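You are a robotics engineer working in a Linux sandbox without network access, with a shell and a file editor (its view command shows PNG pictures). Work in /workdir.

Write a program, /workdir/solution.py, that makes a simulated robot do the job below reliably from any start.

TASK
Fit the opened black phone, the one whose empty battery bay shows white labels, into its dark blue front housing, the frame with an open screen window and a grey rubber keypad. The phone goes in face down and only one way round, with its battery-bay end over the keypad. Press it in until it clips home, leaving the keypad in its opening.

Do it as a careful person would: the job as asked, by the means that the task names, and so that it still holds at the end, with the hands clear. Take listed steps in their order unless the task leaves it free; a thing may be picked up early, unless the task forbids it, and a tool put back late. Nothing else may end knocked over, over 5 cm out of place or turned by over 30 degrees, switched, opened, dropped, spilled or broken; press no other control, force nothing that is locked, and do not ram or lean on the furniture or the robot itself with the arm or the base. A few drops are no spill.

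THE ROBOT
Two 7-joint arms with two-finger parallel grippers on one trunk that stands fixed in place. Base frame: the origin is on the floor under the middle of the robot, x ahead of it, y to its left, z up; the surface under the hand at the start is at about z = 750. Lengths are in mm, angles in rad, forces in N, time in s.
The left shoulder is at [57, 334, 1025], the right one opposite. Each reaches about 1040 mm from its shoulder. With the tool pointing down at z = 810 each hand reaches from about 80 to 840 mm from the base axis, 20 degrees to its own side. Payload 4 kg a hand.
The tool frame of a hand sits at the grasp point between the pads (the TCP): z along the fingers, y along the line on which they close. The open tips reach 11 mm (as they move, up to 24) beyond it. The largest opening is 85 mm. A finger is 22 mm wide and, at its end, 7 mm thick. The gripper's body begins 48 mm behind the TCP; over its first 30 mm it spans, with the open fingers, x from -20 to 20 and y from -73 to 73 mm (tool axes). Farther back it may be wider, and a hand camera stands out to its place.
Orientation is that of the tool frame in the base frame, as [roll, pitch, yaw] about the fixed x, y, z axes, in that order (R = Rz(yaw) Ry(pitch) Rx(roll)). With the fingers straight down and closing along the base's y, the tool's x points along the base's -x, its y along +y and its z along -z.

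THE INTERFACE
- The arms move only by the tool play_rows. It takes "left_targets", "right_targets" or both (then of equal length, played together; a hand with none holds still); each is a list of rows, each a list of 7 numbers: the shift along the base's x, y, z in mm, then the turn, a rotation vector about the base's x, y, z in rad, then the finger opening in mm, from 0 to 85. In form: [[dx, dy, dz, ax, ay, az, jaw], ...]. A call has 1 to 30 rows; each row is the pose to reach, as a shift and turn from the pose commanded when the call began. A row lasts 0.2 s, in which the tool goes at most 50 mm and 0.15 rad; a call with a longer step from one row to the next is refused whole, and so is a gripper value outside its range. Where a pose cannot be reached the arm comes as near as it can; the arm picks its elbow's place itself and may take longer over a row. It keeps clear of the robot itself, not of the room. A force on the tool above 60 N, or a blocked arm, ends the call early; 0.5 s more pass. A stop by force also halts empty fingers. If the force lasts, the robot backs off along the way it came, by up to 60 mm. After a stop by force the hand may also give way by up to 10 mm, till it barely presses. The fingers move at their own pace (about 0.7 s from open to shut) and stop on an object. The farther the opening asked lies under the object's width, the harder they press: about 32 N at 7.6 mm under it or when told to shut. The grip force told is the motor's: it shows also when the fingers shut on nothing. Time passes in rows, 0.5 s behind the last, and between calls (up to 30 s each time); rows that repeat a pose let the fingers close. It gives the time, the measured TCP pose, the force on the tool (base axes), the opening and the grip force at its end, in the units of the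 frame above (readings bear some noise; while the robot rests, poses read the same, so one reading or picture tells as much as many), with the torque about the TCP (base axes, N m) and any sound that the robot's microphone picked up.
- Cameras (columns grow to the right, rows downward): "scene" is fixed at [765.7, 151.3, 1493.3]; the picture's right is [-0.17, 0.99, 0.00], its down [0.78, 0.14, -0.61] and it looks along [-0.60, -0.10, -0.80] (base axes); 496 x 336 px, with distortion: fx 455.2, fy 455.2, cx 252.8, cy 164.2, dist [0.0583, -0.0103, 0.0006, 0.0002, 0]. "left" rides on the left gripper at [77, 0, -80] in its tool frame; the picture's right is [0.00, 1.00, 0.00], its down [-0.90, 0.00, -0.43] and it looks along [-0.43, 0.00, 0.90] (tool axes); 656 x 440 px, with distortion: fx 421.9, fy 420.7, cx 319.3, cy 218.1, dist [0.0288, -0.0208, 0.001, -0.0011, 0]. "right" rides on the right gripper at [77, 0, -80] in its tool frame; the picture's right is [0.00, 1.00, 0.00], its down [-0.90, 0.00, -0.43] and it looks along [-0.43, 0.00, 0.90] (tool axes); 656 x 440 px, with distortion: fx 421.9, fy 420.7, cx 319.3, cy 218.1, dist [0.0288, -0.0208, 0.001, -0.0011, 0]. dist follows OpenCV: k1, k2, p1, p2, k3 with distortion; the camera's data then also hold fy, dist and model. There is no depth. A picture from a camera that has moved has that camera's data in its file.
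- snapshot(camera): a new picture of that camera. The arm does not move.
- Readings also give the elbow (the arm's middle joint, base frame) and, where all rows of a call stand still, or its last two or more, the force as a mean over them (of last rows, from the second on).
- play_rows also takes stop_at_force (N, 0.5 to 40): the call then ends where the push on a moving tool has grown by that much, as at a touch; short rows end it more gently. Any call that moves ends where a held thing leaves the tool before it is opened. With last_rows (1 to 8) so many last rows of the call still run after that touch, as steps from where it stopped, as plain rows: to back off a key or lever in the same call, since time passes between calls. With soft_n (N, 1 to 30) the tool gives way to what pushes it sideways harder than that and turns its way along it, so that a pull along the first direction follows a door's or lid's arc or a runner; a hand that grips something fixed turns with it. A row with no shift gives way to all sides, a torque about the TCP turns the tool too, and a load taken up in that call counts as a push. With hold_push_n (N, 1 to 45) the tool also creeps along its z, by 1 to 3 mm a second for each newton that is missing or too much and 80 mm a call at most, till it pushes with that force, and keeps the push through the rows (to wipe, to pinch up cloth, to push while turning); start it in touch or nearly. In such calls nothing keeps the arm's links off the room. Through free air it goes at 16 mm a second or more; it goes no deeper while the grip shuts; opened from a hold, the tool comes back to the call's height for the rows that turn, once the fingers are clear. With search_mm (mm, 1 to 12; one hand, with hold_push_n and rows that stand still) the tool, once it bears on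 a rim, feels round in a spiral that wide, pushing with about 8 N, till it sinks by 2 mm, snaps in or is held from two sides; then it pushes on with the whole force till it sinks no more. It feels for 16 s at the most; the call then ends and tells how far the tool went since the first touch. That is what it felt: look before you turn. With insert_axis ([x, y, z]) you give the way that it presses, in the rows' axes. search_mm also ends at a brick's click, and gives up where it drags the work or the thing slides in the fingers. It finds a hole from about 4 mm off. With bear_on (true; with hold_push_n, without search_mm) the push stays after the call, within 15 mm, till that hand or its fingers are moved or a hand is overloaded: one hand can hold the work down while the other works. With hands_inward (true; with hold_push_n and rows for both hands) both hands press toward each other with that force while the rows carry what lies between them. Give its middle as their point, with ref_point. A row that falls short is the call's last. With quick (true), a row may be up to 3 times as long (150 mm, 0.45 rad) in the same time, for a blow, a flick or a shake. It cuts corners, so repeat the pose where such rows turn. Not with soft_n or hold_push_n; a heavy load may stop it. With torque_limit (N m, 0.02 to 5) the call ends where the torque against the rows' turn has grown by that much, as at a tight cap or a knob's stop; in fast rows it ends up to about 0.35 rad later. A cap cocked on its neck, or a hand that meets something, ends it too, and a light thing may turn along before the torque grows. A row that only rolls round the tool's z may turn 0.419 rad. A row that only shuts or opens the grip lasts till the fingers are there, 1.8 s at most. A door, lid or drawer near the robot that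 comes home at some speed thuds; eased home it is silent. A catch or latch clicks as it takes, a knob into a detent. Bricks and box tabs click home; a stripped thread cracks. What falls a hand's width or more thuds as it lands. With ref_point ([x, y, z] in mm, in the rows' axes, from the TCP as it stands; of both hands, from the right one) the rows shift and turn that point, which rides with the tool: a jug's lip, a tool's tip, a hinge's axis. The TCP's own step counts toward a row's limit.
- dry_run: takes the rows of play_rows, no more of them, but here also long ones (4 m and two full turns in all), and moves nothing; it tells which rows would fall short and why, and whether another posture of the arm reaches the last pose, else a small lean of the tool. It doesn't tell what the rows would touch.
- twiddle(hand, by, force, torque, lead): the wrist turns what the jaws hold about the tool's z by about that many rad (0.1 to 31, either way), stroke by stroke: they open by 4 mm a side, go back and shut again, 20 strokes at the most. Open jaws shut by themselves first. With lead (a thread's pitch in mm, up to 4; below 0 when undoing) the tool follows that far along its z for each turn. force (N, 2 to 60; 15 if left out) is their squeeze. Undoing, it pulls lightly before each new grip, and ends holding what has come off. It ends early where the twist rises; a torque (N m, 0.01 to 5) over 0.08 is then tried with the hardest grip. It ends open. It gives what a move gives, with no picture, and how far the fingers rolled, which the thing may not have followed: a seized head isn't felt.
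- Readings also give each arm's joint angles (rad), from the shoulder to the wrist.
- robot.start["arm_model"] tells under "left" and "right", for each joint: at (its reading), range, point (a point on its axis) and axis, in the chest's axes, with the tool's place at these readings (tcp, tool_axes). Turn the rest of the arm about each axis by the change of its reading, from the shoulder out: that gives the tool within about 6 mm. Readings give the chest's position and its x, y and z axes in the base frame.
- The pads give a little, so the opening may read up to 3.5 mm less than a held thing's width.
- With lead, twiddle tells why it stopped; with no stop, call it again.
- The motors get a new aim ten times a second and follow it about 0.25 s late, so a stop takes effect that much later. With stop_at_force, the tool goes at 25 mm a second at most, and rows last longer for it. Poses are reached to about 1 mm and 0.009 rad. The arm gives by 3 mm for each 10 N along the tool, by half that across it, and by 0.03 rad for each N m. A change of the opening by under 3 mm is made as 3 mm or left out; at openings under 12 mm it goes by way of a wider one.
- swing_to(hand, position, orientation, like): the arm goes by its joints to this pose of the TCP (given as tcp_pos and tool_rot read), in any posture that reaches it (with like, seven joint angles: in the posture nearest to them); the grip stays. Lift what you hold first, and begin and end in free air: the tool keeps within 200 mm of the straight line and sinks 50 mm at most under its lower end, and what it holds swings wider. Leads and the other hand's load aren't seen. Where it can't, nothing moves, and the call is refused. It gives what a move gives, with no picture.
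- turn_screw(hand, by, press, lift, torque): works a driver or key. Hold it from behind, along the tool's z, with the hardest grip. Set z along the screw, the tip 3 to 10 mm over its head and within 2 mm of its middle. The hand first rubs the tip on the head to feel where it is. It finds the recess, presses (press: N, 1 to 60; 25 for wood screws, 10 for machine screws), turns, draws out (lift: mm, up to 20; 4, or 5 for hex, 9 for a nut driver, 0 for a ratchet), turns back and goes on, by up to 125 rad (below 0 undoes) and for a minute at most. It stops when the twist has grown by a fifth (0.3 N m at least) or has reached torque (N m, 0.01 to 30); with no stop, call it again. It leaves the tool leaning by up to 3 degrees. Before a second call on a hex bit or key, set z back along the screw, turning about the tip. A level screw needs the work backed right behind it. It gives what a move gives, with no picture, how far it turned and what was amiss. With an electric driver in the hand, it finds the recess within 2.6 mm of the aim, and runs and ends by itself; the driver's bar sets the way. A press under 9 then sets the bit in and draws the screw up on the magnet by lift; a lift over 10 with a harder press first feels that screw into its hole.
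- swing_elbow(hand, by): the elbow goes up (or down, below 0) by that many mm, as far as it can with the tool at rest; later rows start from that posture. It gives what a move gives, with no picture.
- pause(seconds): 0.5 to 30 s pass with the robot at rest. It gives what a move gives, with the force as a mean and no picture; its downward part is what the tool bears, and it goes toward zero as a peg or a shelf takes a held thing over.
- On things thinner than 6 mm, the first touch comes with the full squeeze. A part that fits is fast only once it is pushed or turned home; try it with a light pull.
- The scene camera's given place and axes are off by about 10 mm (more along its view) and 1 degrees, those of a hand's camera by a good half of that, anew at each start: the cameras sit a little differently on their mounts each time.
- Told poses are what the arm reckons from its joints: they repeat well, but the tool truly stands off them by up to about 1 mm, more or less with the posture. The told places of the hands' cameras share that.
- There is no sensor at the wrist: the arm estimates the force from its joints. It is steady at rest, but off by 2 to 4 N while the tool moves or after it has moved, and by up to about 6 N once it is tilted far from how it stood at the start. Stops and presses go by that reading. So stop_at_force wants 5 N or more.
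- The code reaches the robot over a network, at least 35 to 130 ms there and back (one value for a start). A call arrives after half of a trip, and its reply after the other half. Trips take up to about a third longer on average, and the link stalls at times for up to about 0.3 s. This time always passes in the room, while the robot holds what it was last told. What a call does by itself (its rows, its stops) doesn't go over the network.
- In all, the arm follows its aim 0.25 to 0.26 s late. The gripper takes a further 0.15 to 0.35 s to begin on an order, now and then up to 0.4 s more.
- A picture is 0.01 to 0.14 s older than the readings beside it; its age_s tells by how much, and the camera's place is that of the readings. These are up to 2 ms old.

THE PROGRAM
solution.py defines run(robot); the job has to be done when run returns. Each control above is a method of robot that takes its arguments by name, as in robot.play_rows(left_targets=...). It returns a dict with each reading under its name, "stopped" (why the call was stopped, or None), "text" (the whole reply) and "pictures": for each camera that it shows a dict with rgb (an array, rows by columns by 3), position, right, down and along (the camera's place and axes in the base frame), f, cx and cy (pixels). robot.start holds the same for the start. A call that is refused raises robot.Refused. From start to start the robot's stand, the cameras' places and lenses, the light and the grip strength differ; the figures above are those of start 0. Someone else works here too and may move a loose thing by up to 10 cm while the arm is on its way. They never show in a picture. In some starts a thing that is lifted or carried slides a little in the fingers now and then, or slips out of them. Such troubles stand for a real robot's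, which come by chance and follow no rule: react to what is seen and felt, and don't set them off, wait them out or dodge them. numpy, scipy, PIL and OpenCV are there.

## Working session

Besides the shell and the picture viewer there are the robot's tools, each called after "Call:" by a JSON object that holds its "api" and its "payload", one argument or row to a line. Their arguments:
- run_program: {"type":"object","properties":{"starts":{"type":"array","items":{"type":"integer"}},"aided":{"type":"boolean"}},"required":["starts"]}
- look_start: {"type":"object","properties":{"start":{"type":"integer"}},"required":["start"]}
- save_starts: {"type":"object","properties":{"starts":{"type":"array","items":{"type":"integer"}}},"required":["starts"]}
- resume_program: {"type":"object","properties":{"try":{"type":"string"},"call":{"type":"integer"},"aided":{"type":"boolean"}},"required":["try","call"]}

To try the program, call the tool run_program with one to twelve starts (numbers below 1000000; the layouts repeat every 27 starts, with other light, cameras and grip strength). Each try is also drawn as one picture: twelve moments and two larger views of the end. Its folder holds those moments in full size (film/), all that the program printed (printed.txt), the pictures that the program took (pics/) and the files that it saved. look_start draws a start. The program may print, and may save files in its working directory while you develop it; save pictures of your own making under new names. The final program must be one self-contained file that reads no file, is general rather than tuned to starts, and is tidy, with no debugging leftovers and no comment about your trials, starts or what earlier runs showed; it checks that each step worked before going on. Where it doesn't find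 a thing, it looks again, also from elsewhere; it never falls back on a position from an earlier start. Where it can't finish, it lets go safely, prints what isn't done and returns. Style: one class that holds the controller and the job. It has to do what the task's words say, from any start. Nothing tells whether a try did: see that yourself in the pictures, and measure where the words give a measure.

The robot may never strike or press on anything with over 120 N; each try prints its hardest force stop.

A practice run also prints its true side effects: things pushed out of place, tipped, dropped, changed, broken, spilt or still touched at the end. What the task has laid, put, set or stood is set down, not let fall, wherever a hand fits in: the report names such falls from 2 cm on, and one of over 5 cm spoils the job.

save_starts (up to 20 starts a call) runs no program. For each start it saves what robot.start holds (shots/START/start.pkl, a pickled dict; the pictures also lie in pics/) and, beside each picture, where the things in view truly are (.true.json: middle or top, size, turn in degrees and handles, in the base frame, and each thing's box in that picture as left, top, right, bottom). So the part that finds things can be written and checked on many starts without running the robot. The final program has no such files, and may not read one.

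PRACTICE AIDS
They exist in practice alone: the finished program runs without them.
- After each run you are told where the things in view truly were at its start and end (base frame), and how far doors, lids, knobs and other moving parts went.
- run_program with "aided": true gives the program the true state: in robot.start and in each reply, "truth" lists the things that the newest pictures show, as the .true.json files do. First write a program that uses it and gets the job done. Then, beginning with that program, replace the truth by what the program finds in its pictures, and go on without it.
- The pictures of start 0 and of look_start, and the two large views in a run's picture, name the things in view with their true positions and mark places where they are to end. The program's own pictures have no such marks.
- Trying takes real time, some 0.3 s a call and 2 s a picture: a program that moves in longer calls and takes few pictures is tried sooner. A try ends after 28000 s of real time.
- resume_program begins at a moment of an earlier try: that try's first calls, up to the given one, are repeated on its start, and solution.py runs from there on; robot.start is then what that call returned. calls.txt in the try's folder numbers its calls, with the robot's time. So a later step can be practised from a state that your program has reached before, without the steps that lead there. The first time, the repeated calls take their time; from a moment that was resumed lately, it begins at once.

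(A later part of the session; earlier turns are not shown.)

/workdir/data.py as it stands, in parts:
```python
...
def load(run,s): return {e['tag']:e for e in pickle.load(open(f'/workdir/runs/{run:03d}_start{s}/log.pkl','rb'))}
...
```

View /workdir/runs/031_start134/film.png

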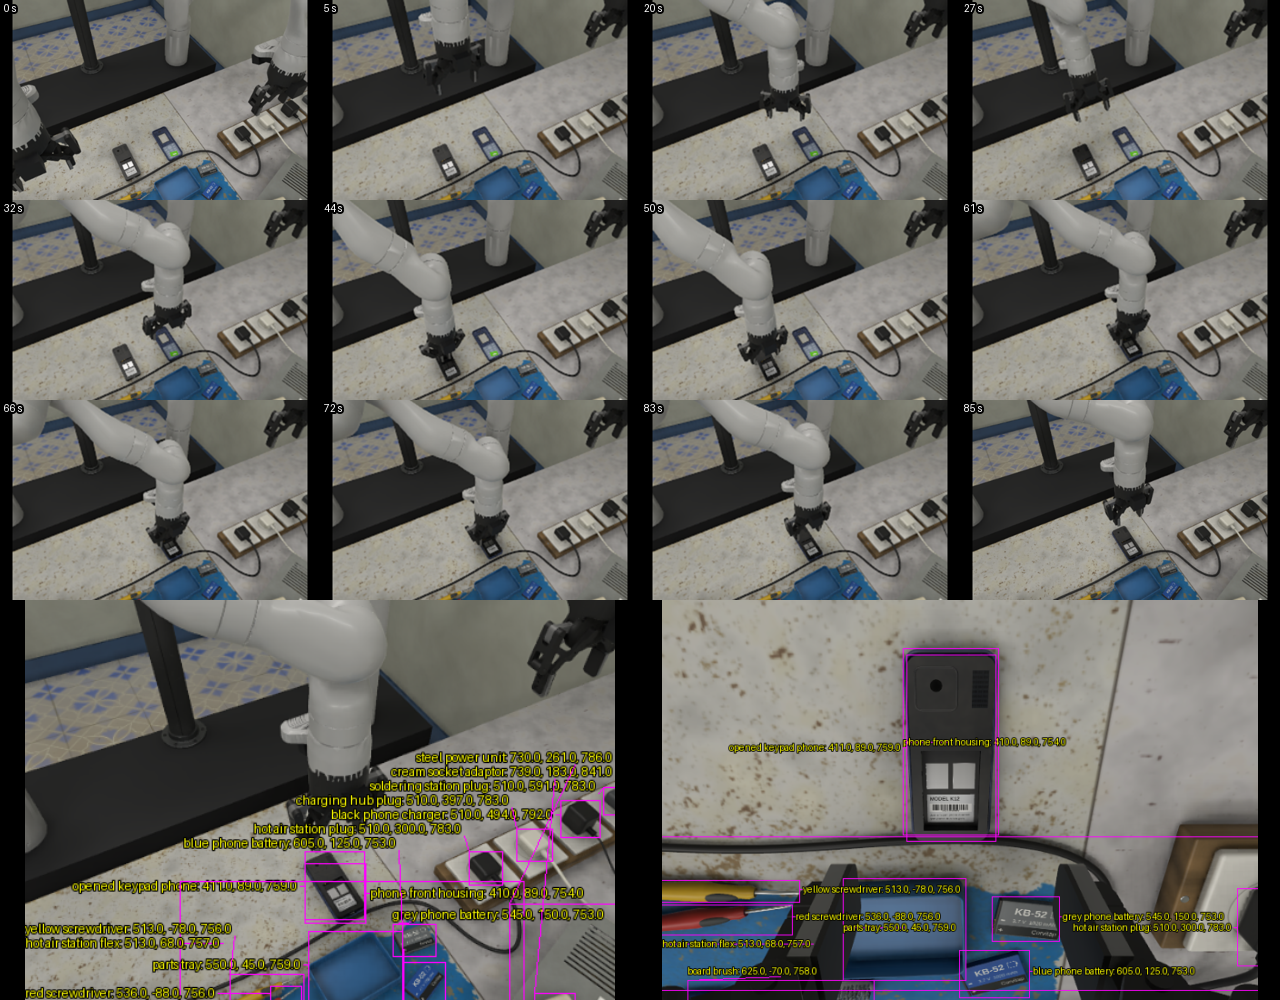

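View /workdir/runs/031_start137/film.png

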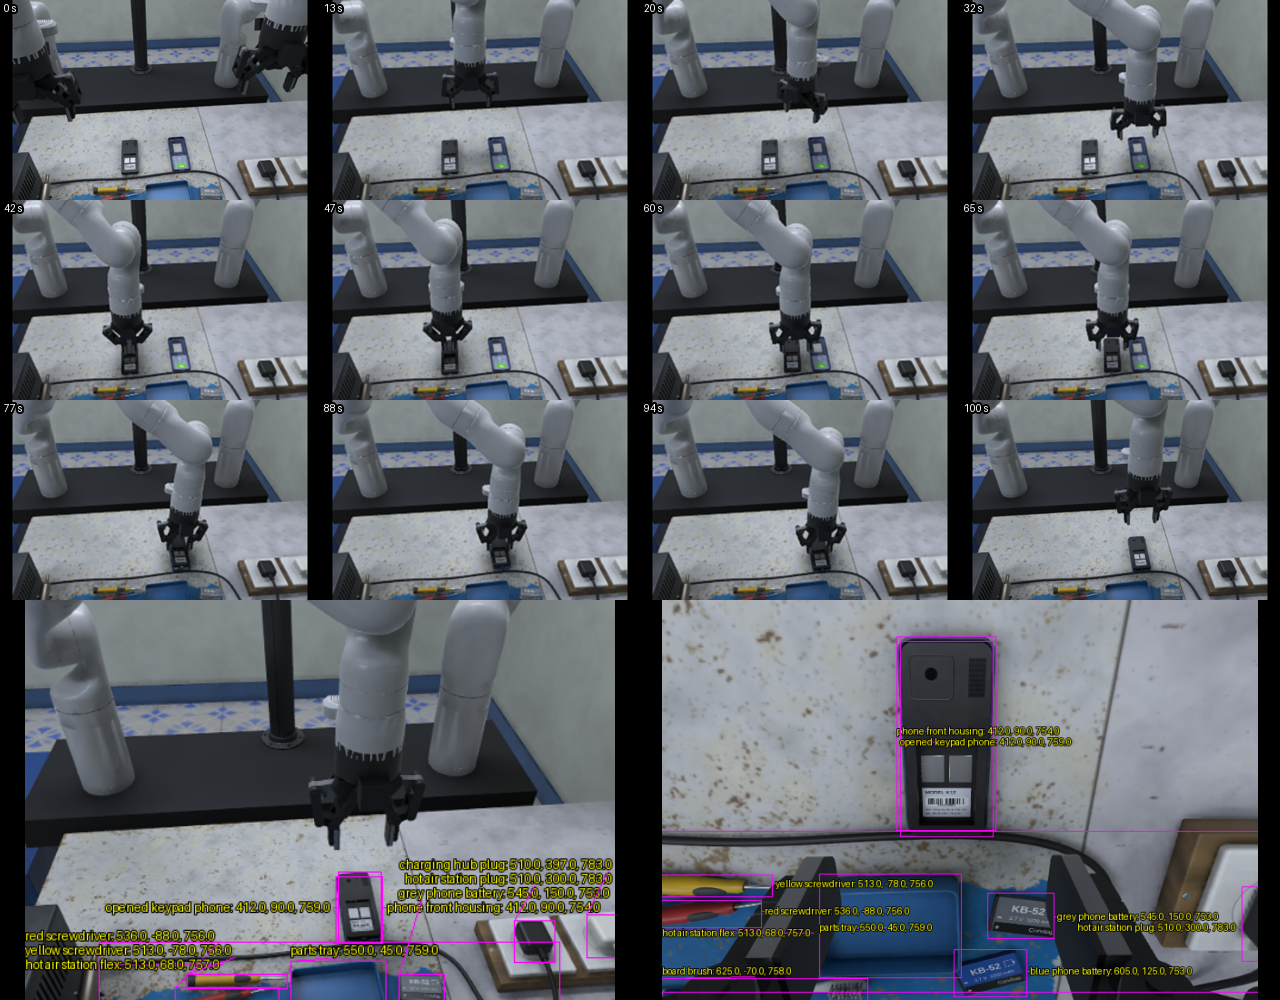

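Call:
{"api": "run_program", "payload": {
  "starts": [145,146,147,148,149,150,151,152,153,154,155,156]
}}

```text
start 145: the program ran to its end; ended at 84 s after 70 calls; force stops 0; side effects: none; picture: runs/032_start145/film.png
truly, at the start (base frame, mm): phone front housing middle [410.0, 40.0, 754.0], turned 90.0 degrees; hot air station middle [545.0, -366.0, 817.0], turned -90.0 degrees; hot air station plug middle [510.0, 250.0, 783.0], turned 90.0 degrees; hot air handpiece middle [584.0, -288.0, 795.0], turned -180.0 degrees; hot air heat knob middle [469.0, -352.0, 808.0], turned to -0.0 degrees (shut -120.0, open 120.0); hot air switch middle [474.0, -395.0, 807.0], turned to 12.0 degrees (shut 12.0, open -12.0); hot air cradle middle [593.0, -288.0, 780.0], turned 90.0 degrees; charging hub plug middle [510.0, 347.0, 783.0], turned 90.0 degrees; red screwdriver middle [536.0, -138.0, 756.0], turned 98.0 degrees; yellow screwdriver middle [513.0, -128.0, 756.0], turned 87.0 degrees; grey phone battery middle [545.0, 100.0, 753.0], turned 172.0 degrees; board brush middle [625.0, -120.0, 758.0], turned 94.0 degrees; loudspeaker module middle [705.0, -205.0, 752.0], turned 140.0 degrees; black phone charger middle [510.0, 444.0, 792.0], turned 90.0 degrees; cream socket adaptor middle [739.0, 133.0, 841.0], turned 80.0 degrees; blue phone battery middle [605.0, 75.0, 753.0], turned -160.0 degrees
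truly, at the end (base frame, mm): phone front housing middle [410.0, 40.0, 754.0], turned 90.0 degrees; opened keypad phone middle [410.0, 40.0, 759.0], turned 90.0 degrees; rubber keypad middle [441.0, 40.0, 751.0], turned 90.0 degrees; hot air station flex middle [513.0, 18.0, 757.0]; parts tray middle [550.0, -5.0, 759.0], turned 92.0 degrees; grey phone battery middle [545.0, 100.0, 753.0], turned 172.0 degrees; blue phone battery middle [605.0, 75.0, 753.0], turned -160.0 degrees; hot air station plug middle [510.0, 250.0, 783.0], turned 90.0 degrees; yellow screwdriver middle [513.0, -128.0, 756.0], turned 87.0 degrees; black phone charger middle [510.0, 444.0, 792.0], turned 90.0 degrees; red screwdriver middle [536.0, -138.0, 756.0], turned 98.0 degrees; charging hub plug middle [510.0, 347.0, 783.0], turned 90.0 degrees; board brush middle [625.0, -120.0, 758.0], turned 94.0 degrees; green flux lid middle [698.0, -22.0, 771.0], turned -100.0 degrees; flux jar middle [698.0, -22.0, 762.0], turned -100.0 degrees; cream socket adaptor middle [739.0, 133.0, 841.0], turned 80.0 degrees
truly, parts that move: hot air heat knob turns from -120 (shut) to 120 (open) degrees: -0 at the start, -0 to -0 on the way, -0 at the end; hot air switch turns from 12 (shut) to -12 (open) degrees: 12 at the start, 12 to 12 on the way, 12 at the end
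The phone is clipped into its housing.

start 146: the program ran to its end; ended at 86 s after 70 calls; force stops 0; side effects: none; picture: runs/032_start146/film.png
truly, at the start (base frame, mm): phone front housing middle [410.0, 90.0, 754.0], turned 90.0 degrees; hot air station middle [545.0, -316.0, 817.0], turned -90.0 degrees; hot air heat knob middle [469.0, -302.0, 808.0], turned to -0.0 degrees (shut -120.0, open 120.0); hot air handpiece middle [584.0, -238.0, 795.0], turned -180.0 degrees; hot air switch middle [474.0, -345.0, 807.0], turned to 12.0 degrees (shut 12.0, open -12.0); hot air station plug middle [510.0, 300.0, 783.0], turned 90.0 degrees; hot air cradle middle [593.0, -238.0, 780.0], turned 90.0 degrees; grey phone battery middle [545.0, 150.0, 753.0], turned 172.0 degrees; red screwdriver middle [536.0, -88.0, 756.0], turned 98.0 degrees; charging hub plug middle [510.0, 397.0, 783.0], turned 90.0 degrees; yellow screwdriver middle [513.0, -78.0, 756.0], turned 87.0 degrees; blue phone battery middle [605.0, 125.0, 753.0], turned -160.0 degrees; rubber keypad middle [441.0, 90.0, 751.0], turned 90.0 degrees; hot air station flex middle [513.0, 68.0, 757.0]; cream socket adaptor middle [739.0, 183.0, 841.0], turned 80.0 degrees; parts tray middle [550.0, 45.0, 759.0], turned 92.0 degrees
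truly, at the end (base frame, mm): phone front housing middle [411.0, 90.0, 754.0], turned 90.0 degrees; opened keypad phone middle [411.0, 90.0, 759.0], turned 90.0 degrees; rubber keypad middle [442.0, 90.0, 751.0], turned 90.0 degrees; hot air station flex middle [513.0, 68.0, 757.0]; parts tray middle [550.0, 45.0, 759.0], turned 92.0 degrees; grey phone battery middle [545.0, 150.0, 753.0], turned 172.0 degrees; blue phone battery middle [605.0, 125.0, 753.0], turned -160.0 degrees; hot air station plug middle [510.0, 300.0, 783.0], turned 90.0 degrees; yellow screwdriver middle [513.0, -78.0, 756.0], turned 87.0 degrees; charging hub plug middle [510.0, 397.0, 783.0], turned 90.0 degrees; red screwdriver middle [536.0, -88.0, 756.0], turned 98.0 degrees; board brush middle [625.0, -70.0, 758.0], turned 94.0 degrees; cream socket adaptor middle [739.0, 183.0, 841.0], turned 80.0 degrees; board shield middle [695.0, -80.0, 752.0], turned 93.0 degrees; steel power unit middle [730.0, 261.0, 786.0], turned 107.0 degrees; cracked phone shell middle [702.0, -115.0, 753.0], turned 91.0 degrees
truly, parts that move: hot air heat knob turns from -120 (shut) to 120 (open) degrees: -0 at the start, -0 to -0 on the way, -0 at the end; hot air switch turns from 12 (shut) to -12 (open) degrees: 12 at the start, 12 to 12 on the way, 12 at the end
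The phone is clipped into its housing.

start 147: the program ran to its end; ended at 114 s after 99 calls; force stops 0; side effects: none; picture: runs/032_start147/film.png
truly, at the start (base frame, mm): phone front housing middle [410.0, 140.0, 754.0], turned 90.0 degrees; hot air station middle [545.0, -266.0, 817.0], turned -90.0 degrees; hot air heat knob middle [469.0, -252.0, 808.0], turned to -0.0 degrees (shut -120.0, open 120.0); hot air handpiece middle [584.0, -188.0, 795.0], turned -180.0 degrees; hot air station plug middle [510.0, 350.0, 783.0], turned 90.0 degrees; hot air switch middle [474.0, -295.0, 807.0], turned to 12.0 degrees (shut 12.0, open -12.0); hot air cradle middle [593.0, -188.0, 780.0], turned 90.0 degrees; red screwdriver middle [536.0, -38.0, 756.0], turned 98.0 degrees; yellow screwdriver middle [513.0, -28.0, 756.0], turned 87.0 degrees; charging hub plug middle [510.0, 447.0, 783.0], turned 90.0 degrees; grey phone battery middle [545.0, 200.0, 753.0], turned 172.0 degrees; rubber keypad middle [441.0, 140.0, 751.0], turned 90.0 degrees; board brush middle [625.0, -20.0, 758.0], turned 94.0 degrees; hot air station flex middle [513.0, 118.0, 757.0]; blue phone battery middle [605.0, 175.0, 753.0], turned -160.0 degrees; opened keypad phone middle [410.0, 0.0, 756.0], turned 90.0 degrees
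truly, at the end (base frame, mm): phone front housing middle [410.0, 140.0, 754.0], turned 90.0 degrees; opened keypad phone middle [410.0, 140.0, 759.0], turned 90.0 degrees; rubber keypad middle [441.0, 139.0, 751.0], turned 90.0 degrees; hot air station flex middle [513.0, 118.0, 757.0]; parts tray middle [550.0, 95.0, 759.0], turned 92.0 degrees; grey phone battery middle [545.0, 200.0, 753.0], turned 172.0 degrees; blue phone battery middle [605.0, 175.0, 753.0], turned -160.0 degrees; yellow screwdriver middle [513.0, -28.0, 756.0], turned 87.0 degrees; hot air station plug middle [510.0, 350.0, 783.0], turned 90.0 degrees; charging hub plug middle [510.0, 447.0, 783.0], turned 90.0 degrees; red screwdriver middle [536.0, -38.0, 756.0], turned 98.0 degrees; black phone charger middle [510.0, 544.0, 792.0], turned 90.0 degrees; board brush middle [625.0, -20.0, 758.0], turned 94.0 degrees; cream socket adaptor middle [739.0, 233.0, 841.0], turned 80.0 degrees; board shield middle [695.0, -30.0, 752.0], turned 93.0 degrees; steel power unit middle [730.0, 312.0, 786.0], turned 107.0 degrees
truly, parts that move: hot air heat knob turns from -120 (shut) to 120 (open) degrees: -0 at the start, -0 to -0 on the way, -0 at the end; hot air switch turns from 12 (shut) to -12 (open) degrees: 12 at the start, 12 to 12 on the way, 12 at the end
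Setback: the housing is no longer where it was seen.
The phone is clipped into its housing.

start 148: the program ran to its end; ended at 111 s after 85 calls; force stops 0; side effects: none; picture: runs/032_start148/film.png
truly, at the start (base frame, mm): phone front housing middle [410.0, 40.0, 754.0], turned 90.0 degrees; hot air station middle [545.0, -366.0, 817.0], turned -90.0 degrees; hot air heat knob middle [469.0, -352.0, 808.0], turned to -0.0 degrees (shut -120.0, open 120.0); hot air switch middle [474.0, -395.0, 807.0], turned to 12.0 degrees (shut 12.0, open -12.0); hot air handpiece middle [584.0, -288.0, 795.0], turned -180.0 degrees; hot air cradle middle [593.0, -288.0, 780.0], turned 90.0 degrees; hot air station plug middle [510.0, 250.0, 783.0], turned 90.0 degrees; red screwdriver middle [536.0, -138.0, 756.0], turned 98.0 degrees; yellow screwdriver middle [513.0, -128.0, 756.0], turned 87.0 degrees; grey phone battery middle [545.0, 100.0, 753.0], turned 172.0 degrees; cream socket adaptor middle [739.0, 133.0, 841.0], turned 80.0 degrees; blue phone battery middle [605.0, 75.0, 753.0], turned -160.0 degrees; loudspeaker module middle [705.0, -205.0, 752.0], turned 140.0 degrees; board brush middle [625.0, -120.0, 758.0], turned 94.0 degrees; charging hub plug middle [510.0, 347.0, 783.0], turned 90.0 degrees; hot air station flex middle [513.0, 18.0, 757.0]
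truly, at the end (base frame, mm): phone front housing middle [410.0, 40.0, 754.0], turned 90.0 degrees; opened keypad phone middle [410.0, 40.0, 759.0], turned 90.0 degrees; rubber keypad middle [441.0, 40.0, 751.0], turned 90.0 degrees; hot air station flex middle [513.0, 18.0, 757.0]; parts tray middle [550.0, -5.0, 759.0], turned 92.0 degrees; grey phone battery middle [545.0, 100.0, 753.0], turned 172.0 degrees; blue phone battery middle [605.0, 75.0, 753.0], turned -160.0 degrees; hot air station plug middle [510.0, 250.0, 783.0], turned 90.0 degrees; yellow screwdriver middle [513.0, -128.0, 756.0], turned 87.0 degrees; red screwdriver middle [536.0, -138.0, 756.0], turned 98.0 degrees; charging hub plug middle [510.0, 347.0, 783.0], turned 90.0 degrees; board brush middle [625.0, -120.0, 758.0], turned 94.0 degrees; green flux lid middle [698.0, -22.0, 771.0], turned -100.0 degrees; flux jar middle [698.0, -22.0, 762.0], turned -100.0 degrees; cream socket adaptor middle [739.0, 133.0, 841.0], turned 80.0 degrees; board shield middle [695.0, -130.0, 752.0], turned 93.0 degrees
truly, parts that move: hot air heat knob turns from -120 (shut) to 120 (open) degrees: -0 at the start, -0 to -0 on the way, -0 at the end; hot air switch turns from 12 (shut) to -12 (open) degrees: 12 at the start, 12 to 12 on the way, 12 at the end; meter stand turns from 74 (shut) to 0 (open) degrees: 0 at the start, 0 to 0 on the way, 0 at the end
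Setback: the phone slipped out of the fingers.
The phone is clipped into its housing.

start 149: the program ran to its end; ended at 85 s after 71 calls; force stops 0; side effects: none; picture: runs/032_start149/film.png
truly, at the start (base frame, mm): phone front housing middle [410.0, 90.0, 754.0], turned 90.0 degrees; hot air station middle [545.0, -316.0, 817.0], turned -90.0 degrees; hot air handpiece middle [584.0, -238.0, 795.0], turned -180.0 degrees; hot air station plug middle [510.0, 300.0, 783.0], turned 90.0 degrees; hot air cradle middle [593.0, -238.0, 780.0], turned 90.0 degrees; charging hub plug middle [510.0, 397.0, 783.0], turned 90.0 degrees; red screwdriver middle [536.0, -88.0, 756.0], turned 98.0 degrees; grey phone battery middle [545.0, 150.0, 753.0], turned 172.0 degrees; cream socket adaptor middle [739.0, 183.0, 841.0], turned 80.0 degrees; yellow screwdriver middle [513.0, -78.0, 756.0], turned 87.0 degrees; loudspeaker module middle [705.0, -155.0, 752.0], turned 140.0 degrees; steel power unit middle [730.0, 262.0, 786.0], turned 107.0 degrees; board brush middle [625.0, -70.0, 758.0], turned 94.0 degrees; black phone charger middle [510.0, 494.0, 792.0], turned 90.0 degrees; blue phone battery middle [605.0, 125.0, 753.0], turned -160.0 degrees; cracked phone shell middle [702.0, -115.0, 753.0], turned 91.0 degrees
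truly, at the end (base frame, mm): phone front housing middle [410.0, 90.0, 754.0], turned 91.0 degrees; opened keypad phone middle [410.0, 90.0, 759.0], turned 90.0 degrees; rubber keypad middle [441.0, 90.0, 751.0], turned 91.0 degrees; hot air station flex middle [513.0, 68.0, 757.0]; parts tray middle [550.0, 45.0, 759.0], turned 92.0 degrees; grey phone battery middle [545.0, 150.0, 753.0], turned 172.0 degrees; blue phone battery middle [605.0, 125.0, 753.0], turned -160.0 degrees; yellow screwdriver middle [513.0, -78.0, 756.0], turned 87.0 degrees; hot air station plug middle [510.0, 300.0, 783.0], turned 90.0 degrees; black phone charger middle [510.0, 494.0, 792.0], turned 90.0 degrees; charging hub plug middle [510.0, 397.0, 783.0], turned 90.0 degrees; red screwdriver middle [536.0, -88.0, 756.0], turned 98.0 degrees; board brush middle [625.0, -70.0, 758.0], turned 94.0 degrees; green flux lid middle [698.0, 28.0, 771.0], turned -100.0 degrees; flux jar middle [698.0, 28.0, 762.0], turned -100.0 degrees; cream socket adaptor middle [739.0, 183.0, 841.0], turned 80.0 degrees
truly, parts that move: meter stand turns from 74 (shut) to 0 (open) degrees: 0 at the start, 0 to 0 on the way, 0 at the end
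The phone is clipped into its housing.

start 150: the program ran to its end; ended at 85 s after 70 calls; force stops 0; side effects: none; picture: runs/032_start150/film.png
truly, at the start (base frame, mm): phone front housing middle [410.0, 40.0, 754.0], turned 90.0 degrees; hot air station middle [545.0, -366.0, 817.0], turned -90.0 degrees; hot air handpiece middle [584.0, -288.0, 795.0], turned -180.0 degrees; hot air heat knob middle [469.0, -352.0, 808.0], turned to -0.0 degrees (shut -120.0, open 120.0); hot air station plug middle [510.0, 250.0, 783.0], turned 90.0 degrees; yellow screwdriver middle [513.0, -128.0, 756.0], turned 87.0 degrees; red screwdriver middle [536.0, -138.0, 756.0], turned 98.0 degrees; grey phone battery middle [545.0, 100.0, 753.0], turned 172.0 degrees; cream socket adaptor middle [739.0, 133.0, 841.0], turned 80.0 degrees; hot air switch middle [474.0, -395.0, 807.0], turned to 12.0 degrees (shut 12.0, open -12.0); hot air cradle middle [593.0, -288.0, 780.0], turned 90.0 degrees; blue phone battery middle [605.0, 75.0, 753.0], turned -160.0 degrees; hot air station flex middle [513.0, 18.0, 757.0]; board brush middle [625.0, -120.0, 758.0], turned 94.0 degrees; opened keypad phone middle [410.0, -100.0, 756.0], turned 90.0 degrees; rubber keypad middle [441.0, 40.0, 751.0], turned 90.0 degrees
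truly, at the end (base frame, mm): phone front housing middle [410.0, 41.0, 754.0], turned 90.0 degrees; opened keypad phone middle [411.0, 41.0, 759.0], turned 90.0 degrees; rubber keypad middle [441.0, 40.0, 751.0], turned 90.0 degrees; hot air station flex middle [513.0, 18.0, 757.0]; parts tray middle [550.0, -5.0, 759.0], turned 92.0 degrees; grey phone battery middle [545.0, 100.0, 753.0], turned 172.0 degrees; blue phone battery middle [605.0, 75.0, 753.0], turned -160.0 degrees; hot air station plug middle [510.0, 250.0, 783.0], turned 90.0 degrees; yellow screwdriver middle [513.0, -128.0, 756.0], turned 87.0 degrees; red screwdriver middle [536.0, -138.0, 756.0], turned 98.0 degrees; charging hub plug middle [510.0, 347.0, 783.0], turned 90.0 degrees; soldering station plug middle [510.0, 541.0, 783.0], turned 90.0 degrees; board brush middle [625.0, -120.0, 758.0], turned 94.0 degrees; green flux lid middle [698.0, -22.0, 771.0], turned -100.0 degrees; flux jar middle [698.0, -22.0, 762.0], turned -100.0 degrees; cream socket adaptor middle [739.0, 133.0, 841.0], turned 80.0 degrees
truly, parts that move: hot air heat knob turns from -120 (shut) to 120 (open) degrees: -0 at the start, -0 to -0 on the way, -0 at the end; hot air switch turns from 12 (shut) to -12 (open) degrees: 12 at the start, 12 to 12 on the way, 12 at the end
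The phone is clipped into its housing.

start 151: the program ran to its end; ended at 84 s after 69 calls; force stops 0; side effects: none; picture: runs/032_start151/film.png
truly, at the start (base frame, mm): phone front housing middle [410.0, 90.0, 754.0], turned 90.0 degrees; hot air station plug middle [510.0, 300.0, 783.0], turned 90.0 degrees; grey phone battery middle [545.0, 150.0, 753.0], turned 172.0 degrees; hot air station middle [545.0, -316.0, 817.0], turned -90.0 degrees; blue phone battery middle [605.0, 125.0, 753.0], turned -160.0 degrees; hot air station flex middle [513.0, 68.0, 757.0]; hot air handpiece middle [584.0, -238.0, 795.0], turned -180.0 degrees; rubber keypad middle [441.0, 90.0, 751.0], turned 90.0 degrees; hot air heat knob middle [469.0, -302.0, 808.0], turned to -0.0 degrees (shut -120.0, open 120.0); charging hub plug middle [510.0, 397.0, 783.0], turned 90.0 degrees; cream socket adaptor middle [739.0, 183.0, 841.0], turned 80.0 degrees; parts tray middle [550.0, 45.0, 759.0], turned 92.0 degrees; red screwdriver middle [536.0, -88.0, 756.0], turned 98.0 degrees; yellow screwdriver middle [513.0, -78.0, 756.0], turned 87.0 degrees; hot air switch middle [474.0, -345.0, 807.0], turned to 12.0 degrees (shut 12.0, open -12.0); hot air cradle middle [593.0, -238.0, 780.0], turned 90.0 degrees
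truly, at the end (base frame, mm): phone front housing middle [410.0, 90.0, 754.0], turned 90.0 degrees; opened keypad phone middle [411.0, 90.0, 759.0], turned 90.0 degrees; rubber keypad middle [441.0, 90.0, 751.0], turned 90.0 degrees; hot air station flex middle [513.0, 68.0, 757.0]; parts tray middle [550.0, 45.0, 759.0], turned 92.0 degrees; grey phone battery middle [545.0, 150.0, 753.0], turned 172.0 degrees; blue phone battery middle [605.0, 125.0, 753.0], turned -160.0 degrees; hot air station plug middle [510.0, 300.0, 783.0], turned 90.0 degrees; yellow screwdriver middle [513.0, -78.0, 756.0], turned 87.0 degrees; charging hub plug middle [510.0, 397.0, 783.0], turned 90.0 degrees; red screwdriver middle [536.0, -88.0, 756.0], turned 98.0 degrees; board brush middle [625.0, -70.0, 758.0], turned 94.0 degrees; cream socket adaptor middle [739.0, 183.0, 841.0], turned 80.0 degrees; board shield middle [695.0, -80.0, 752.0], turned 93.0 degrees; steel power unit middle [730.0, 261.0, 786.0], turned 107.0 degrees; cracked phone shell middle [702.0, -115.0, 753.0], turned 91.0 degrees
truly, parts that move: hot air heat knob turns from -120 (shut) to 120 (open) degrees: -0 at the start, -0 to -0 on the way, -0 at the end; hot air switch turns from 12 (shut) to -12 (open) degrees: 12 at the start, 12 to 12 on the way, 12 at the end
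The phone is clipped into its housing.

start 152: the program ran to its end; ended at 94 s after 83 calls; force stops 0; side effects: none; picture: runs/032_start152/film.png
truly, at the start (base frame, mm): phone front housing middle [410.0, 40.0, 754.0], turned 90.0 degrees; hot air station plug middle [510.0, 250.0, 783.0], turned 90.0 degrees; charging hub plug middle [510.0, 347.0, 783.0], turned 90.0 degrees; cream socket adaptor middle [739.0, 133.0, 841.0], turned 80.0 degrees; steel power unit middle [730.0, 212.0, 786.0], turned 107.0 degrees; grey phone battery middle [545.0, 100.0, 753.0], turned 172.0 degrees; blue phone battery middle [605.0, 75.0, 753.0], turned -160.0 degrees; hot air station middle [545.0, -366.0, 817.0], turned -90.0 degrees; hot air handpiece middle [584.0, -288.0, 795.0], turned -180.0 degrees; hot air heat knob middle [469.0, -352.0, 808.0], turned to -0.0 degrees (shut -120.0, open 120.0); black phone charger middle [510.0, 444.0, 792.0], turned 90.0 degrees; yellow screwdriver middle [513.0, -128.0, 756.0], turned 87.0 degrees; red screwdriver middle [536.0, -138.0, 756.0], turned 98.0 degrees; hot air switch middle [474.0, -395.0, 807.0], turned to 12.0 degrees (shut 12.0, open -12.0); hot air cradle middle [593.0, -288.0, 780.0], turned 90.0 degrees; lilac smartphone middle [775.0, 349.0, 754.0], turned 86.0 degrees
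truly, at the end (base frame, mm): phone front housing middle [411.0, 39.0, 754.0], turned 90.0 degrees; opened keypad phone middle [411.0, 39.0, 759.0], turned 90.0 degrees; hot air station flex middle [513.0, 18.0, 757.0]; parts tray middle [550.0, -5.0, 759.0], turned 92.0 degrees; grey phone battery middle [545.0, 100.0, 753.0], turned 172.0 degrees; blue phone battery middle [605.0, 75.0, 753.0], turned -160.0 degrees; hot air station plug middle [510.0, 250.0, 783.0], turned 90.0 degrees; yellow screwdriver middle [513.0, -128.0, 756.0], turned 87.0 degrees; black phone charger middle [510.0, 444.0, 792.0], turned 90.0 degrees; red screwdriver middle [536.0, -138.0, 756.0], turned 98.0 degrees; charging hub plug middle [510.0, 347.0, 783.0], turned 90.0 degrees; soldering station plug middle [510.0, 541.0, 783.0], turned 90.0 degrees; board brush middle [625.0, -120.0, 758.0], turned 94.0 degrees; green flux lid middle [698.0, -22.0, 771.0], turned -100.0 degrees; flux jar middle [698.0, -22.0, 762.0], turned -100.0 degrees; cream socket adaptor middle [739.0, 133.0, 841.0], turned 80.0 degrees
truly, parts that move: hot air heat knob turns from -120 (shut) to 120 (open) degrees: -0 at the start, -0 to -0 on the way, -0 at the end; hot air switch turns from 12 (shut) to -12 (open) degrees: 12 at the start, 12 to 12 on the way, 12 at the end
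Setback: the phone slipped out of the fingers.
The phone is clipped into its housing.

start 153: the program ran to its end; ended at 85 s after 70 calls; force stops 0; side effects: none; picture: runs/032_start153/film.png
truly, at the start (base frame, mm): phone front housing middle [410.0, 90.0, 754.0], turned 90.0 degrees; hot air station plug middle [510.0, 300.0, 783.0], turned 90.0 degrees; hot air heat knob middle [469.0, -302.0, 808.0], turned to -0.0 degrees (shut -120.0, open 120.0); hot air station middle [545.0, -316.0, 817.0], turned -90.0 degrees; cream socket adaptor middle [739.0, 183.0, 841.0], turned 80.0 degrees; charging hub plug middle [510.0, 397.0, 783.0], turned 90.0 degrees; hot air switch middle [474.0, -345.0, 807.0], turned to 12.0 degrees (shut 12.0, open -12.0); steel power unit middle [730.0, 261.0, 786.0], turned 107.0 degrees; grey phone battery middle [545.0, 150.0, 753.0], turned 172.0 degrees; hot air handpiece middle [584.0, -238.0, 795.0], turned -180.0 degrees; blue phone battery middle [605.0, 125.0, 753.0], turned -160.0 degrees; hot air cradle middle [593.0, -238.0, 780.0], turned 90.0 degrees; hot air station flex middle [513.0, 68.0, 757.0]; red screwdriver middle [536.0, -88.0, 756.0], turned 98.0 degrees; yellow screwdriver middle [513.0, -78.0, 756.0], turned 87.0 degrees; parts tray middle [550.0, 45.0, 759.0], turned 92.0 degrees
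truly, at the end (base frame, mm): phone front housing middle [410.0, 90.0, 754.0], turned 90.0 degrees; opened keypad phone middle [410.0, 90.0, 759.0], turned 90.0 degrees; hot air station flex middle [513.0, 68.0, 757.0]; parts tray middle [550.0, 45.0, 759.0], turned 92.0 degrees; grey phone battery middle [545.0, 150.0, 753.0], turned 172.0 degrees; blue phone battery middle [605.0, 125.0, 753.0], turned -160.0 degrees; hot air station plug middle [510.0, 300.0, 783.0], turned 90.0 degrees; yellow screwdriver middle [513.0, -78.0, 756.0], turned 87.0 degrees; charging hub plug middle [510.0, 397.0, 783.0], turned 90.0 degrees; red screwdriver middle [536.0, -88.0, 756.0], turned 98.0 degrees; board brush middle [625.0, -70.0, 758.0], turned 94.0 degrees; green flux lid middle [698.0, 28.0, 771.0], turned -100.0 degrees; flux jar middle [698.0, 28.0, 762.0], turned -100.0 degrees; cream socket adaptor middle [739.0, 183.0, 841.0], turned 80.0 degrees; steel power unit middle [730.0, 261.0, 786.0], turned 107.0 degrees; cracked phone shell middle [702.0, -115.0, 753.0], turned 91.0 degrees
truly, parts that move: hot air heat knob turns from -120 (shut) to 120 (open) degrees: -0 at the start, -0 to -0 on the way, -0 at the end; hot air switch turns from 12 (shut) to -12 (open) degrees: 12 at the start, 12 to 12 on the way, 12 at the end
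The phone is clipped into its housing.

start 154: the program ran to its end; ended at 82 s after 70 calls; force stops 0; side effects: none; picture: runs/032_start154/film.png
truly, at the start (base frame, mm): phone front housing middle [410.0, 40.0, 754.0], turned 90.0 degrees; hot air station plug middle [510.0, 250.0, 783.0], turned 90.0 degrees; hot air heat knob middle [469.0, -352.0, 808.0], turned to -0.0 degrees (shut -120.0, open 120.0); hot air station middle [545.0, -366.0, 817.0], turned -90.0 degrees; hot air handpiece middle [584.0, -288.0, 795.0], turned -180.0 degrees; grey phone battery middle [545.0, 100.0, 753.0], turned 172.0 degrees; hot air switch middle [474.0, -395.0, 807.0], turned to 12.0 degrees (shut 12.0, open -12.0); cream socket adaptor middle [739.0, 133.0, 841.0], turned 80.0 degrees; yellow screwdriver middle [513.0, -128.0, 756.0], turned 87.0 degrees; red screwdriver middle [536.0, -138.0, 756.0], turned 98.0 degrees; blue phone battery middle [605.0, 75.0, 753.0], turned -160.0 degrees; charging hub plug middle [510.0, 347.0, 783.0], turned 90.0 degrees; hot air cradle middle [593.0, -288.0, 780.0], turned 90.0 degrees; hot air station flex middle [513.0, 18.0, 757.0]; rubber keypad middle [441.0, 40.0, 751.0], turned 90.0 degrees; parts tray middle [550.0, -5.0, 759.0], turned 92.0 degrees
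truly, at the end (base frame, mm): phone front housing middle [410.0, 40.0, 754.0], turned 90.0 degrees; opened keypad phone middle [410.0, 40.0, 759.0], turned 90.0 degrees; rubber keypad middle [441.0, 40.0, 751.0], turned 91.0 degrees; hot air station flex middle [513.0, 18.0, 757.0]; parts tray middle [550.0, -5.0, 759.0], turned 92.0 degrees; grey phone battery middle [545.0, 100.0, 753.0], turned 172.0 degrees; blue phone battery middle [605.0, 75.0, 753.0], turned -160.0 degrees; hot air station plug middle [510.0, 250.0, 783.0], turned 90.0 degrees; yellow screwdriver middle [513.0, -128.0, 756.0], turned 87.0 degrees; red screwdriver middle [536.0, -138.0, 756.0], turned 98.0 degrees; charging hub plug middle [510.0, 347.0, 783.0], turned 90.0 degrees; board brush middle [625.0, -120.0, 758.0], turned 94.0 degrees; green flux lid middle [698.0, -22.0, 771.0], turned -100.0 degrees; flux jar middle [698.0, -22.0, 762.0], turned -100.0 degrees; cream socket adaptor middle [739.0, 133.0, 841.0], turned 80.0 degrees; board shield middle [695.0, -130.0, 752.0], turned 93.0 degrees
truly, parts that move: hot air heat knob turns from -120 (shut) to 120 (open) degrees: -0 at the start, -0 to -0 on the way, -0 at the end; hot air switch turns from 12 (shut) to -12 (open) degrees: 12 at the start, 12 to 12 on the way, 12 at the end
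The phone is clipped into its housing.

start 155: the program ran to its end; ended at 86 s after 71 calls; force stops 0; side effects: none; picture: runs/032_start155/film.png
truly, at the start (base frame, mm): phone front housing middle [410.0, 90.0, 754.0], turned 90.0 degrees; hot air station plug middle [510.0, 300.0, 783.0], turned 90.0 degrees; cream socket adaptor middle [739.0, 183.0, 841.0], turned 80.0 degrees; charging hub plug middle [510.0, 397.0, 783.0], turned 90.0 degrees; grey phone battery middle [545.0, 150.0, 753.0], turned 172.0 degrees; steel power unit middle [730.0, 262.0, 786.0], turned 107.0 degrees; hot air station middle [545.0, -316.0, 817.0], turned -90.0 degrees; hot air handpiece middle [584.0, -238.0, 795.0], turned -180.0 degrees; hot air heat knob middle [469.0, -302.0, 808.0], turned to -0.0 degrees (shut -120.0, open 120.0); blue phone battery middle [605.0, 125.0, 753.0], turned -160.0 degrees; red screwdriver middle [536.0, -88.0, 756.0], turned 98.0 degrees; yellow screwdriver middle [513.0, -78.0, 756.0], turned 87.0 degrees; hot air switch middle [474.0, -345.0, 807.0], turned to 12.0 degrees (shut 12.0, open -12.0); hot air cradle middle [593.0, -238.0, 780.0], turned 90.0 degrees; hot air station flex middle [513.0, 68.0, 757.0]; parts tray middle [550.0, 45.0, 759.0], turned 92.0 degrees
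truly, at the end (base frame, mm): phone front housing middle [410.0, 91.0, 754.0], turned 90.0 degrees; opened keypad phone middle [410.0, 91.0, 759.0], turned 90.0 degrees; hot air station flex middle [513.0, 68.0, 757.0]; parts tray middle [550.0, 45.0, 759.0], turned 92.0 degrees; grey phone battery middle [545.0, 150.0, 753.0], turned 172.0 degrees; blue phone battery middle [605.0, 125.0, 753.0], turned -160.0 degrees; hot air station plug middle [510.0, 300.0, 783.0], turned 90.0 degrees; yellow screwdriver middle [513.0, -78.0, 756.0], turned 87.0 degrees; charging hub plug middle [510.0, 397.0, 783.0], turned 90.0 degrees; red screwdriver middle [536.0, -88.0, 756.0], turned 98.0 degrees; board brush middle [625.0, -70.0, 758.0], turned 94.0 degrees; green flux lid middle [698.0, 28.0, 771.0], turned -100.0 degrees; flux jar middle [698.0, 28.0, 762.0], turned -100.0 degrees; cream socket adaptor middle [739.0, 183.0, 841.0], turned 80.0 degrees; steel power unit middle [730.0, 262.0, 786.0], turned 107.0 degrees; cracked phone shell middle [702.0, -115.0, 753.0], turned 91.0 degrees
truly, parts that move: hot air heat knob turns from -120 (shut) to 120 (open) degrees: -0 at the start, -0 to -0 on the way, -0 at the end; hot air switch turns from 12 (shut) to -12 (open) degrees: 12 at the start, 12 to 12 on the way, 12 at the end
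The phone is clipped into its housing.

start 156: the program ran to its end; ended at 88 s after 70 calls; force stops 0; side effects: none; picture: runs/032_start156/film.png
truly, at the start (base frame, mm): phone front housing middle [410.0, 40.0, 754.0], turned 90.0 degrees; hot air station plug middle [510.0, 250.0, 783.0], turned 90.0 degrees; grey phone battery middle [545.0, 100.0, 753.0], turned 172.0 degrees; hot air heat knob middle [469.0, -352.0, 808.0], turned to -0.0 degrees (shut -120.0, open 120.0); hot air station middle [545.0, -366.0, 817.0], turned -90.0 degrees; hot air handpiece middle [584.0, -288.0, 795.0], turned -180.0 degrees; blue phone battery middle [605.0, 75.0, 753.0], turned -160.0 degrees; yellow screwdriver middle [513.0, -128.0, 756.0], turned 87.0 degrees; red screwdriver middle [536.0, -138.0, 756.0], turned 98.0 degrees; hot air station flex middle [513.0, 18.0, 757.0]; hot air switch middle [474.0, -395.0, 807.0], turned to 12.0 degrees (shut 12.0, open -12.0); cream socket adaptor middle [739.0, 133.0, 841.0], turned 80.0 degrees; rubber keypad middle [441.0, 40.0, 751.0], turned 90.0 degrees; charging hub plug middle [510.0, 347.0, 783.0], turned 90.0 degrees; hot air cradle middle [593.0, -288.0, 780.0], turned 90.0 degrees; parts tray middle [550.0, -5.0, 759.0], turned 92.0 degrees
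truly, at the end (base frame, mm): phone front housing middle [410.0, 41.0, 754.0], turned 91.0 degrees; opened keypad phone middle [410.0, 41.0, 759.0], turned 91.0 degrees; rubber keypad middle [441.0, 41.0, 751.0], turned 91.0 degrees; hot air station flex middle [513.0, 18.0, 757.0]; parts tray middle [550.0, -5.0, 759.0], turned 92.0 degrees; grey phone battery middle [545.0, 100.0, 753.0], turned 172.0 degrees; blue phone battery middle [605.0, 75.0, 753.0], turned -160.0 degrees; hot air station plug middle [510.0, 250.0, 783.0], turned 90.0 degrees; yellow screwdriver middle [513.0, -128.0, 756.0], turned 87.0 degrees; red screwdriver middle [536.0, -138.0, 756.0], turned 98.0 degrees; charging hub plug middle [510.0, 347.0, 783.0], turned 90.0 degrees; board brush middle [625.0, -120.0, 758.0], turned 94.0 degrees; cream socket adaptor middle [739.0, 133.0, 841.0], turned 80.0 degrees; board shield middle [695.0, -130.0, 752.0], turned 93.0 degrees; steel power unit middle [730.0, 211.0, 786.0], turned 107.0 degrees; cracked phone shell middle [702.0, -165.0, 753.0], turned 91.0 degrees
truly, parts that move: hot air heat knob turns from -120 (shut) to 120 (open) degrees: -0 at the start, -0 to -0 on the way, -0 at the end; hot air switch turns from 12 (shut) to -12 (open) degrees: 12 at the start, 12 to 12 on the way, 12 at the end
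The phone is clipped into its housing.
```

```bash
cd /workdir && ls runs/032_start147/pics | grep png | tr '\n' ' '; grep -n snapshot runs/032_start147/calls.txt | tr '\n' ';'; python - <<'EOF'
import glob,json,cv2,numpy as np
fs=sorted(glob.glob('/workdir/runs/032_start147/pics/*_right.png'))
for f in fs:
    j=json.load(open(f[:-4]+'.json')); print(f[-13:], np.round(j['position']))
EOF
```

```text
000_left.png 000_right.png 000_scene.png 007_right.png 011_right.png 014_right.png 018_right.png 021_right.png 025_right.png 029_right.png 032_right.png 036_right.png 039_right.png 049_right.png 053_right.png 058_right.png 072_right.png 076_right.png 079_right.png 083_right.png 087_right.png 092_right.png 096_right.png 100_right.png 108_right.png 117_right.png 6:6 6.4 s snapshot;9:9 13.8 s snapshot;12:12 16.5 s snapshot;15:15 20.2 s snapshot;18:18 23.7 s snapshot;21:21 26.7 s snapshot;24:24 31.0 s snapshot;27:27 33.7 s snapshot;30:30 36.1 s snapshot;33:33 38.5 s snapshot;41:41 48.4 s snapshot;45:45 53.2 s snapshot;49:49 56.8 s snapshot;60:60 70.5 s snapshot;63:63 75.5 s snapshot;66:66 78.2 s snapshot;69:69 80.2 s snapshot;73:73 85.1 s snapshot;77:77 88.8 s snapshot;80:80 91.9 s snapshot;83:83 97.7 s snapshot;90:90 105.0 s snapshot;98:98 112.9 s snapshot;000_right.png [ 442. -162. 1086.]
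007_right.png [ 293.   20. 1099.]
011_right.png [278.  73. 979.]
014_right.png [281.   1. 929.]
018_right.png [282. 146. 928.]
021_right.png [360.  74. 954.]
025_right.png [218.  74. 903.]
029_right.png [327. 143. 902.]
032_right.png [328.   4. 904.]
036_right.png [334.   1. 903.]
039_right.png [332.   3. 877.]
049_right.png [333.   3. 877.]
053_right.png [332.   3. 856.]
058_right.png [326.  75. 869.]
072_right.png [ 293.   20. 1099.]
076_right.png [334. 140. 904.]
079_right.png [333.   2. 903.]
083_right.png [333.   4. 876.]
087_right.png [332.   4. 856.]
092_right.png [332.  74. 868.]
096_right.png [331. 145. 868.]
100_right.png [332. 143. 859.]
108_right.png [320. 143. 869.]
117_right.png [332. 140. 902.]
```

```bash
cd /workdir && python - <<'EOF'
import cv2,numpy as np
a=cv2.imread('runs/032_start147/pics/058_right.png'); b=cv2.imread('runs/032_start147/pics/092_right.png')
cv2.imwrite('tmp/cmp147.png',np.hstack([a,b]))
EOF
cat runs/032_start147/pics/058_right.json | head -c 900
```

```text
{"position": [326.3, 75.2, 868.6], "right": [0.0079, 1.0, 0.0001], "down": [0.9003, -0.0072, 0.4352], "along": [0.4352, -0.0033, -0.9004], "f": 421.9, "cx": 319.3, "cy": 218.1, "fy": 420.7, "dist": [0.0288, -0.0208, 0.001, -0.0011, 0], "model": "radial", "age_s": 0.038}
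```

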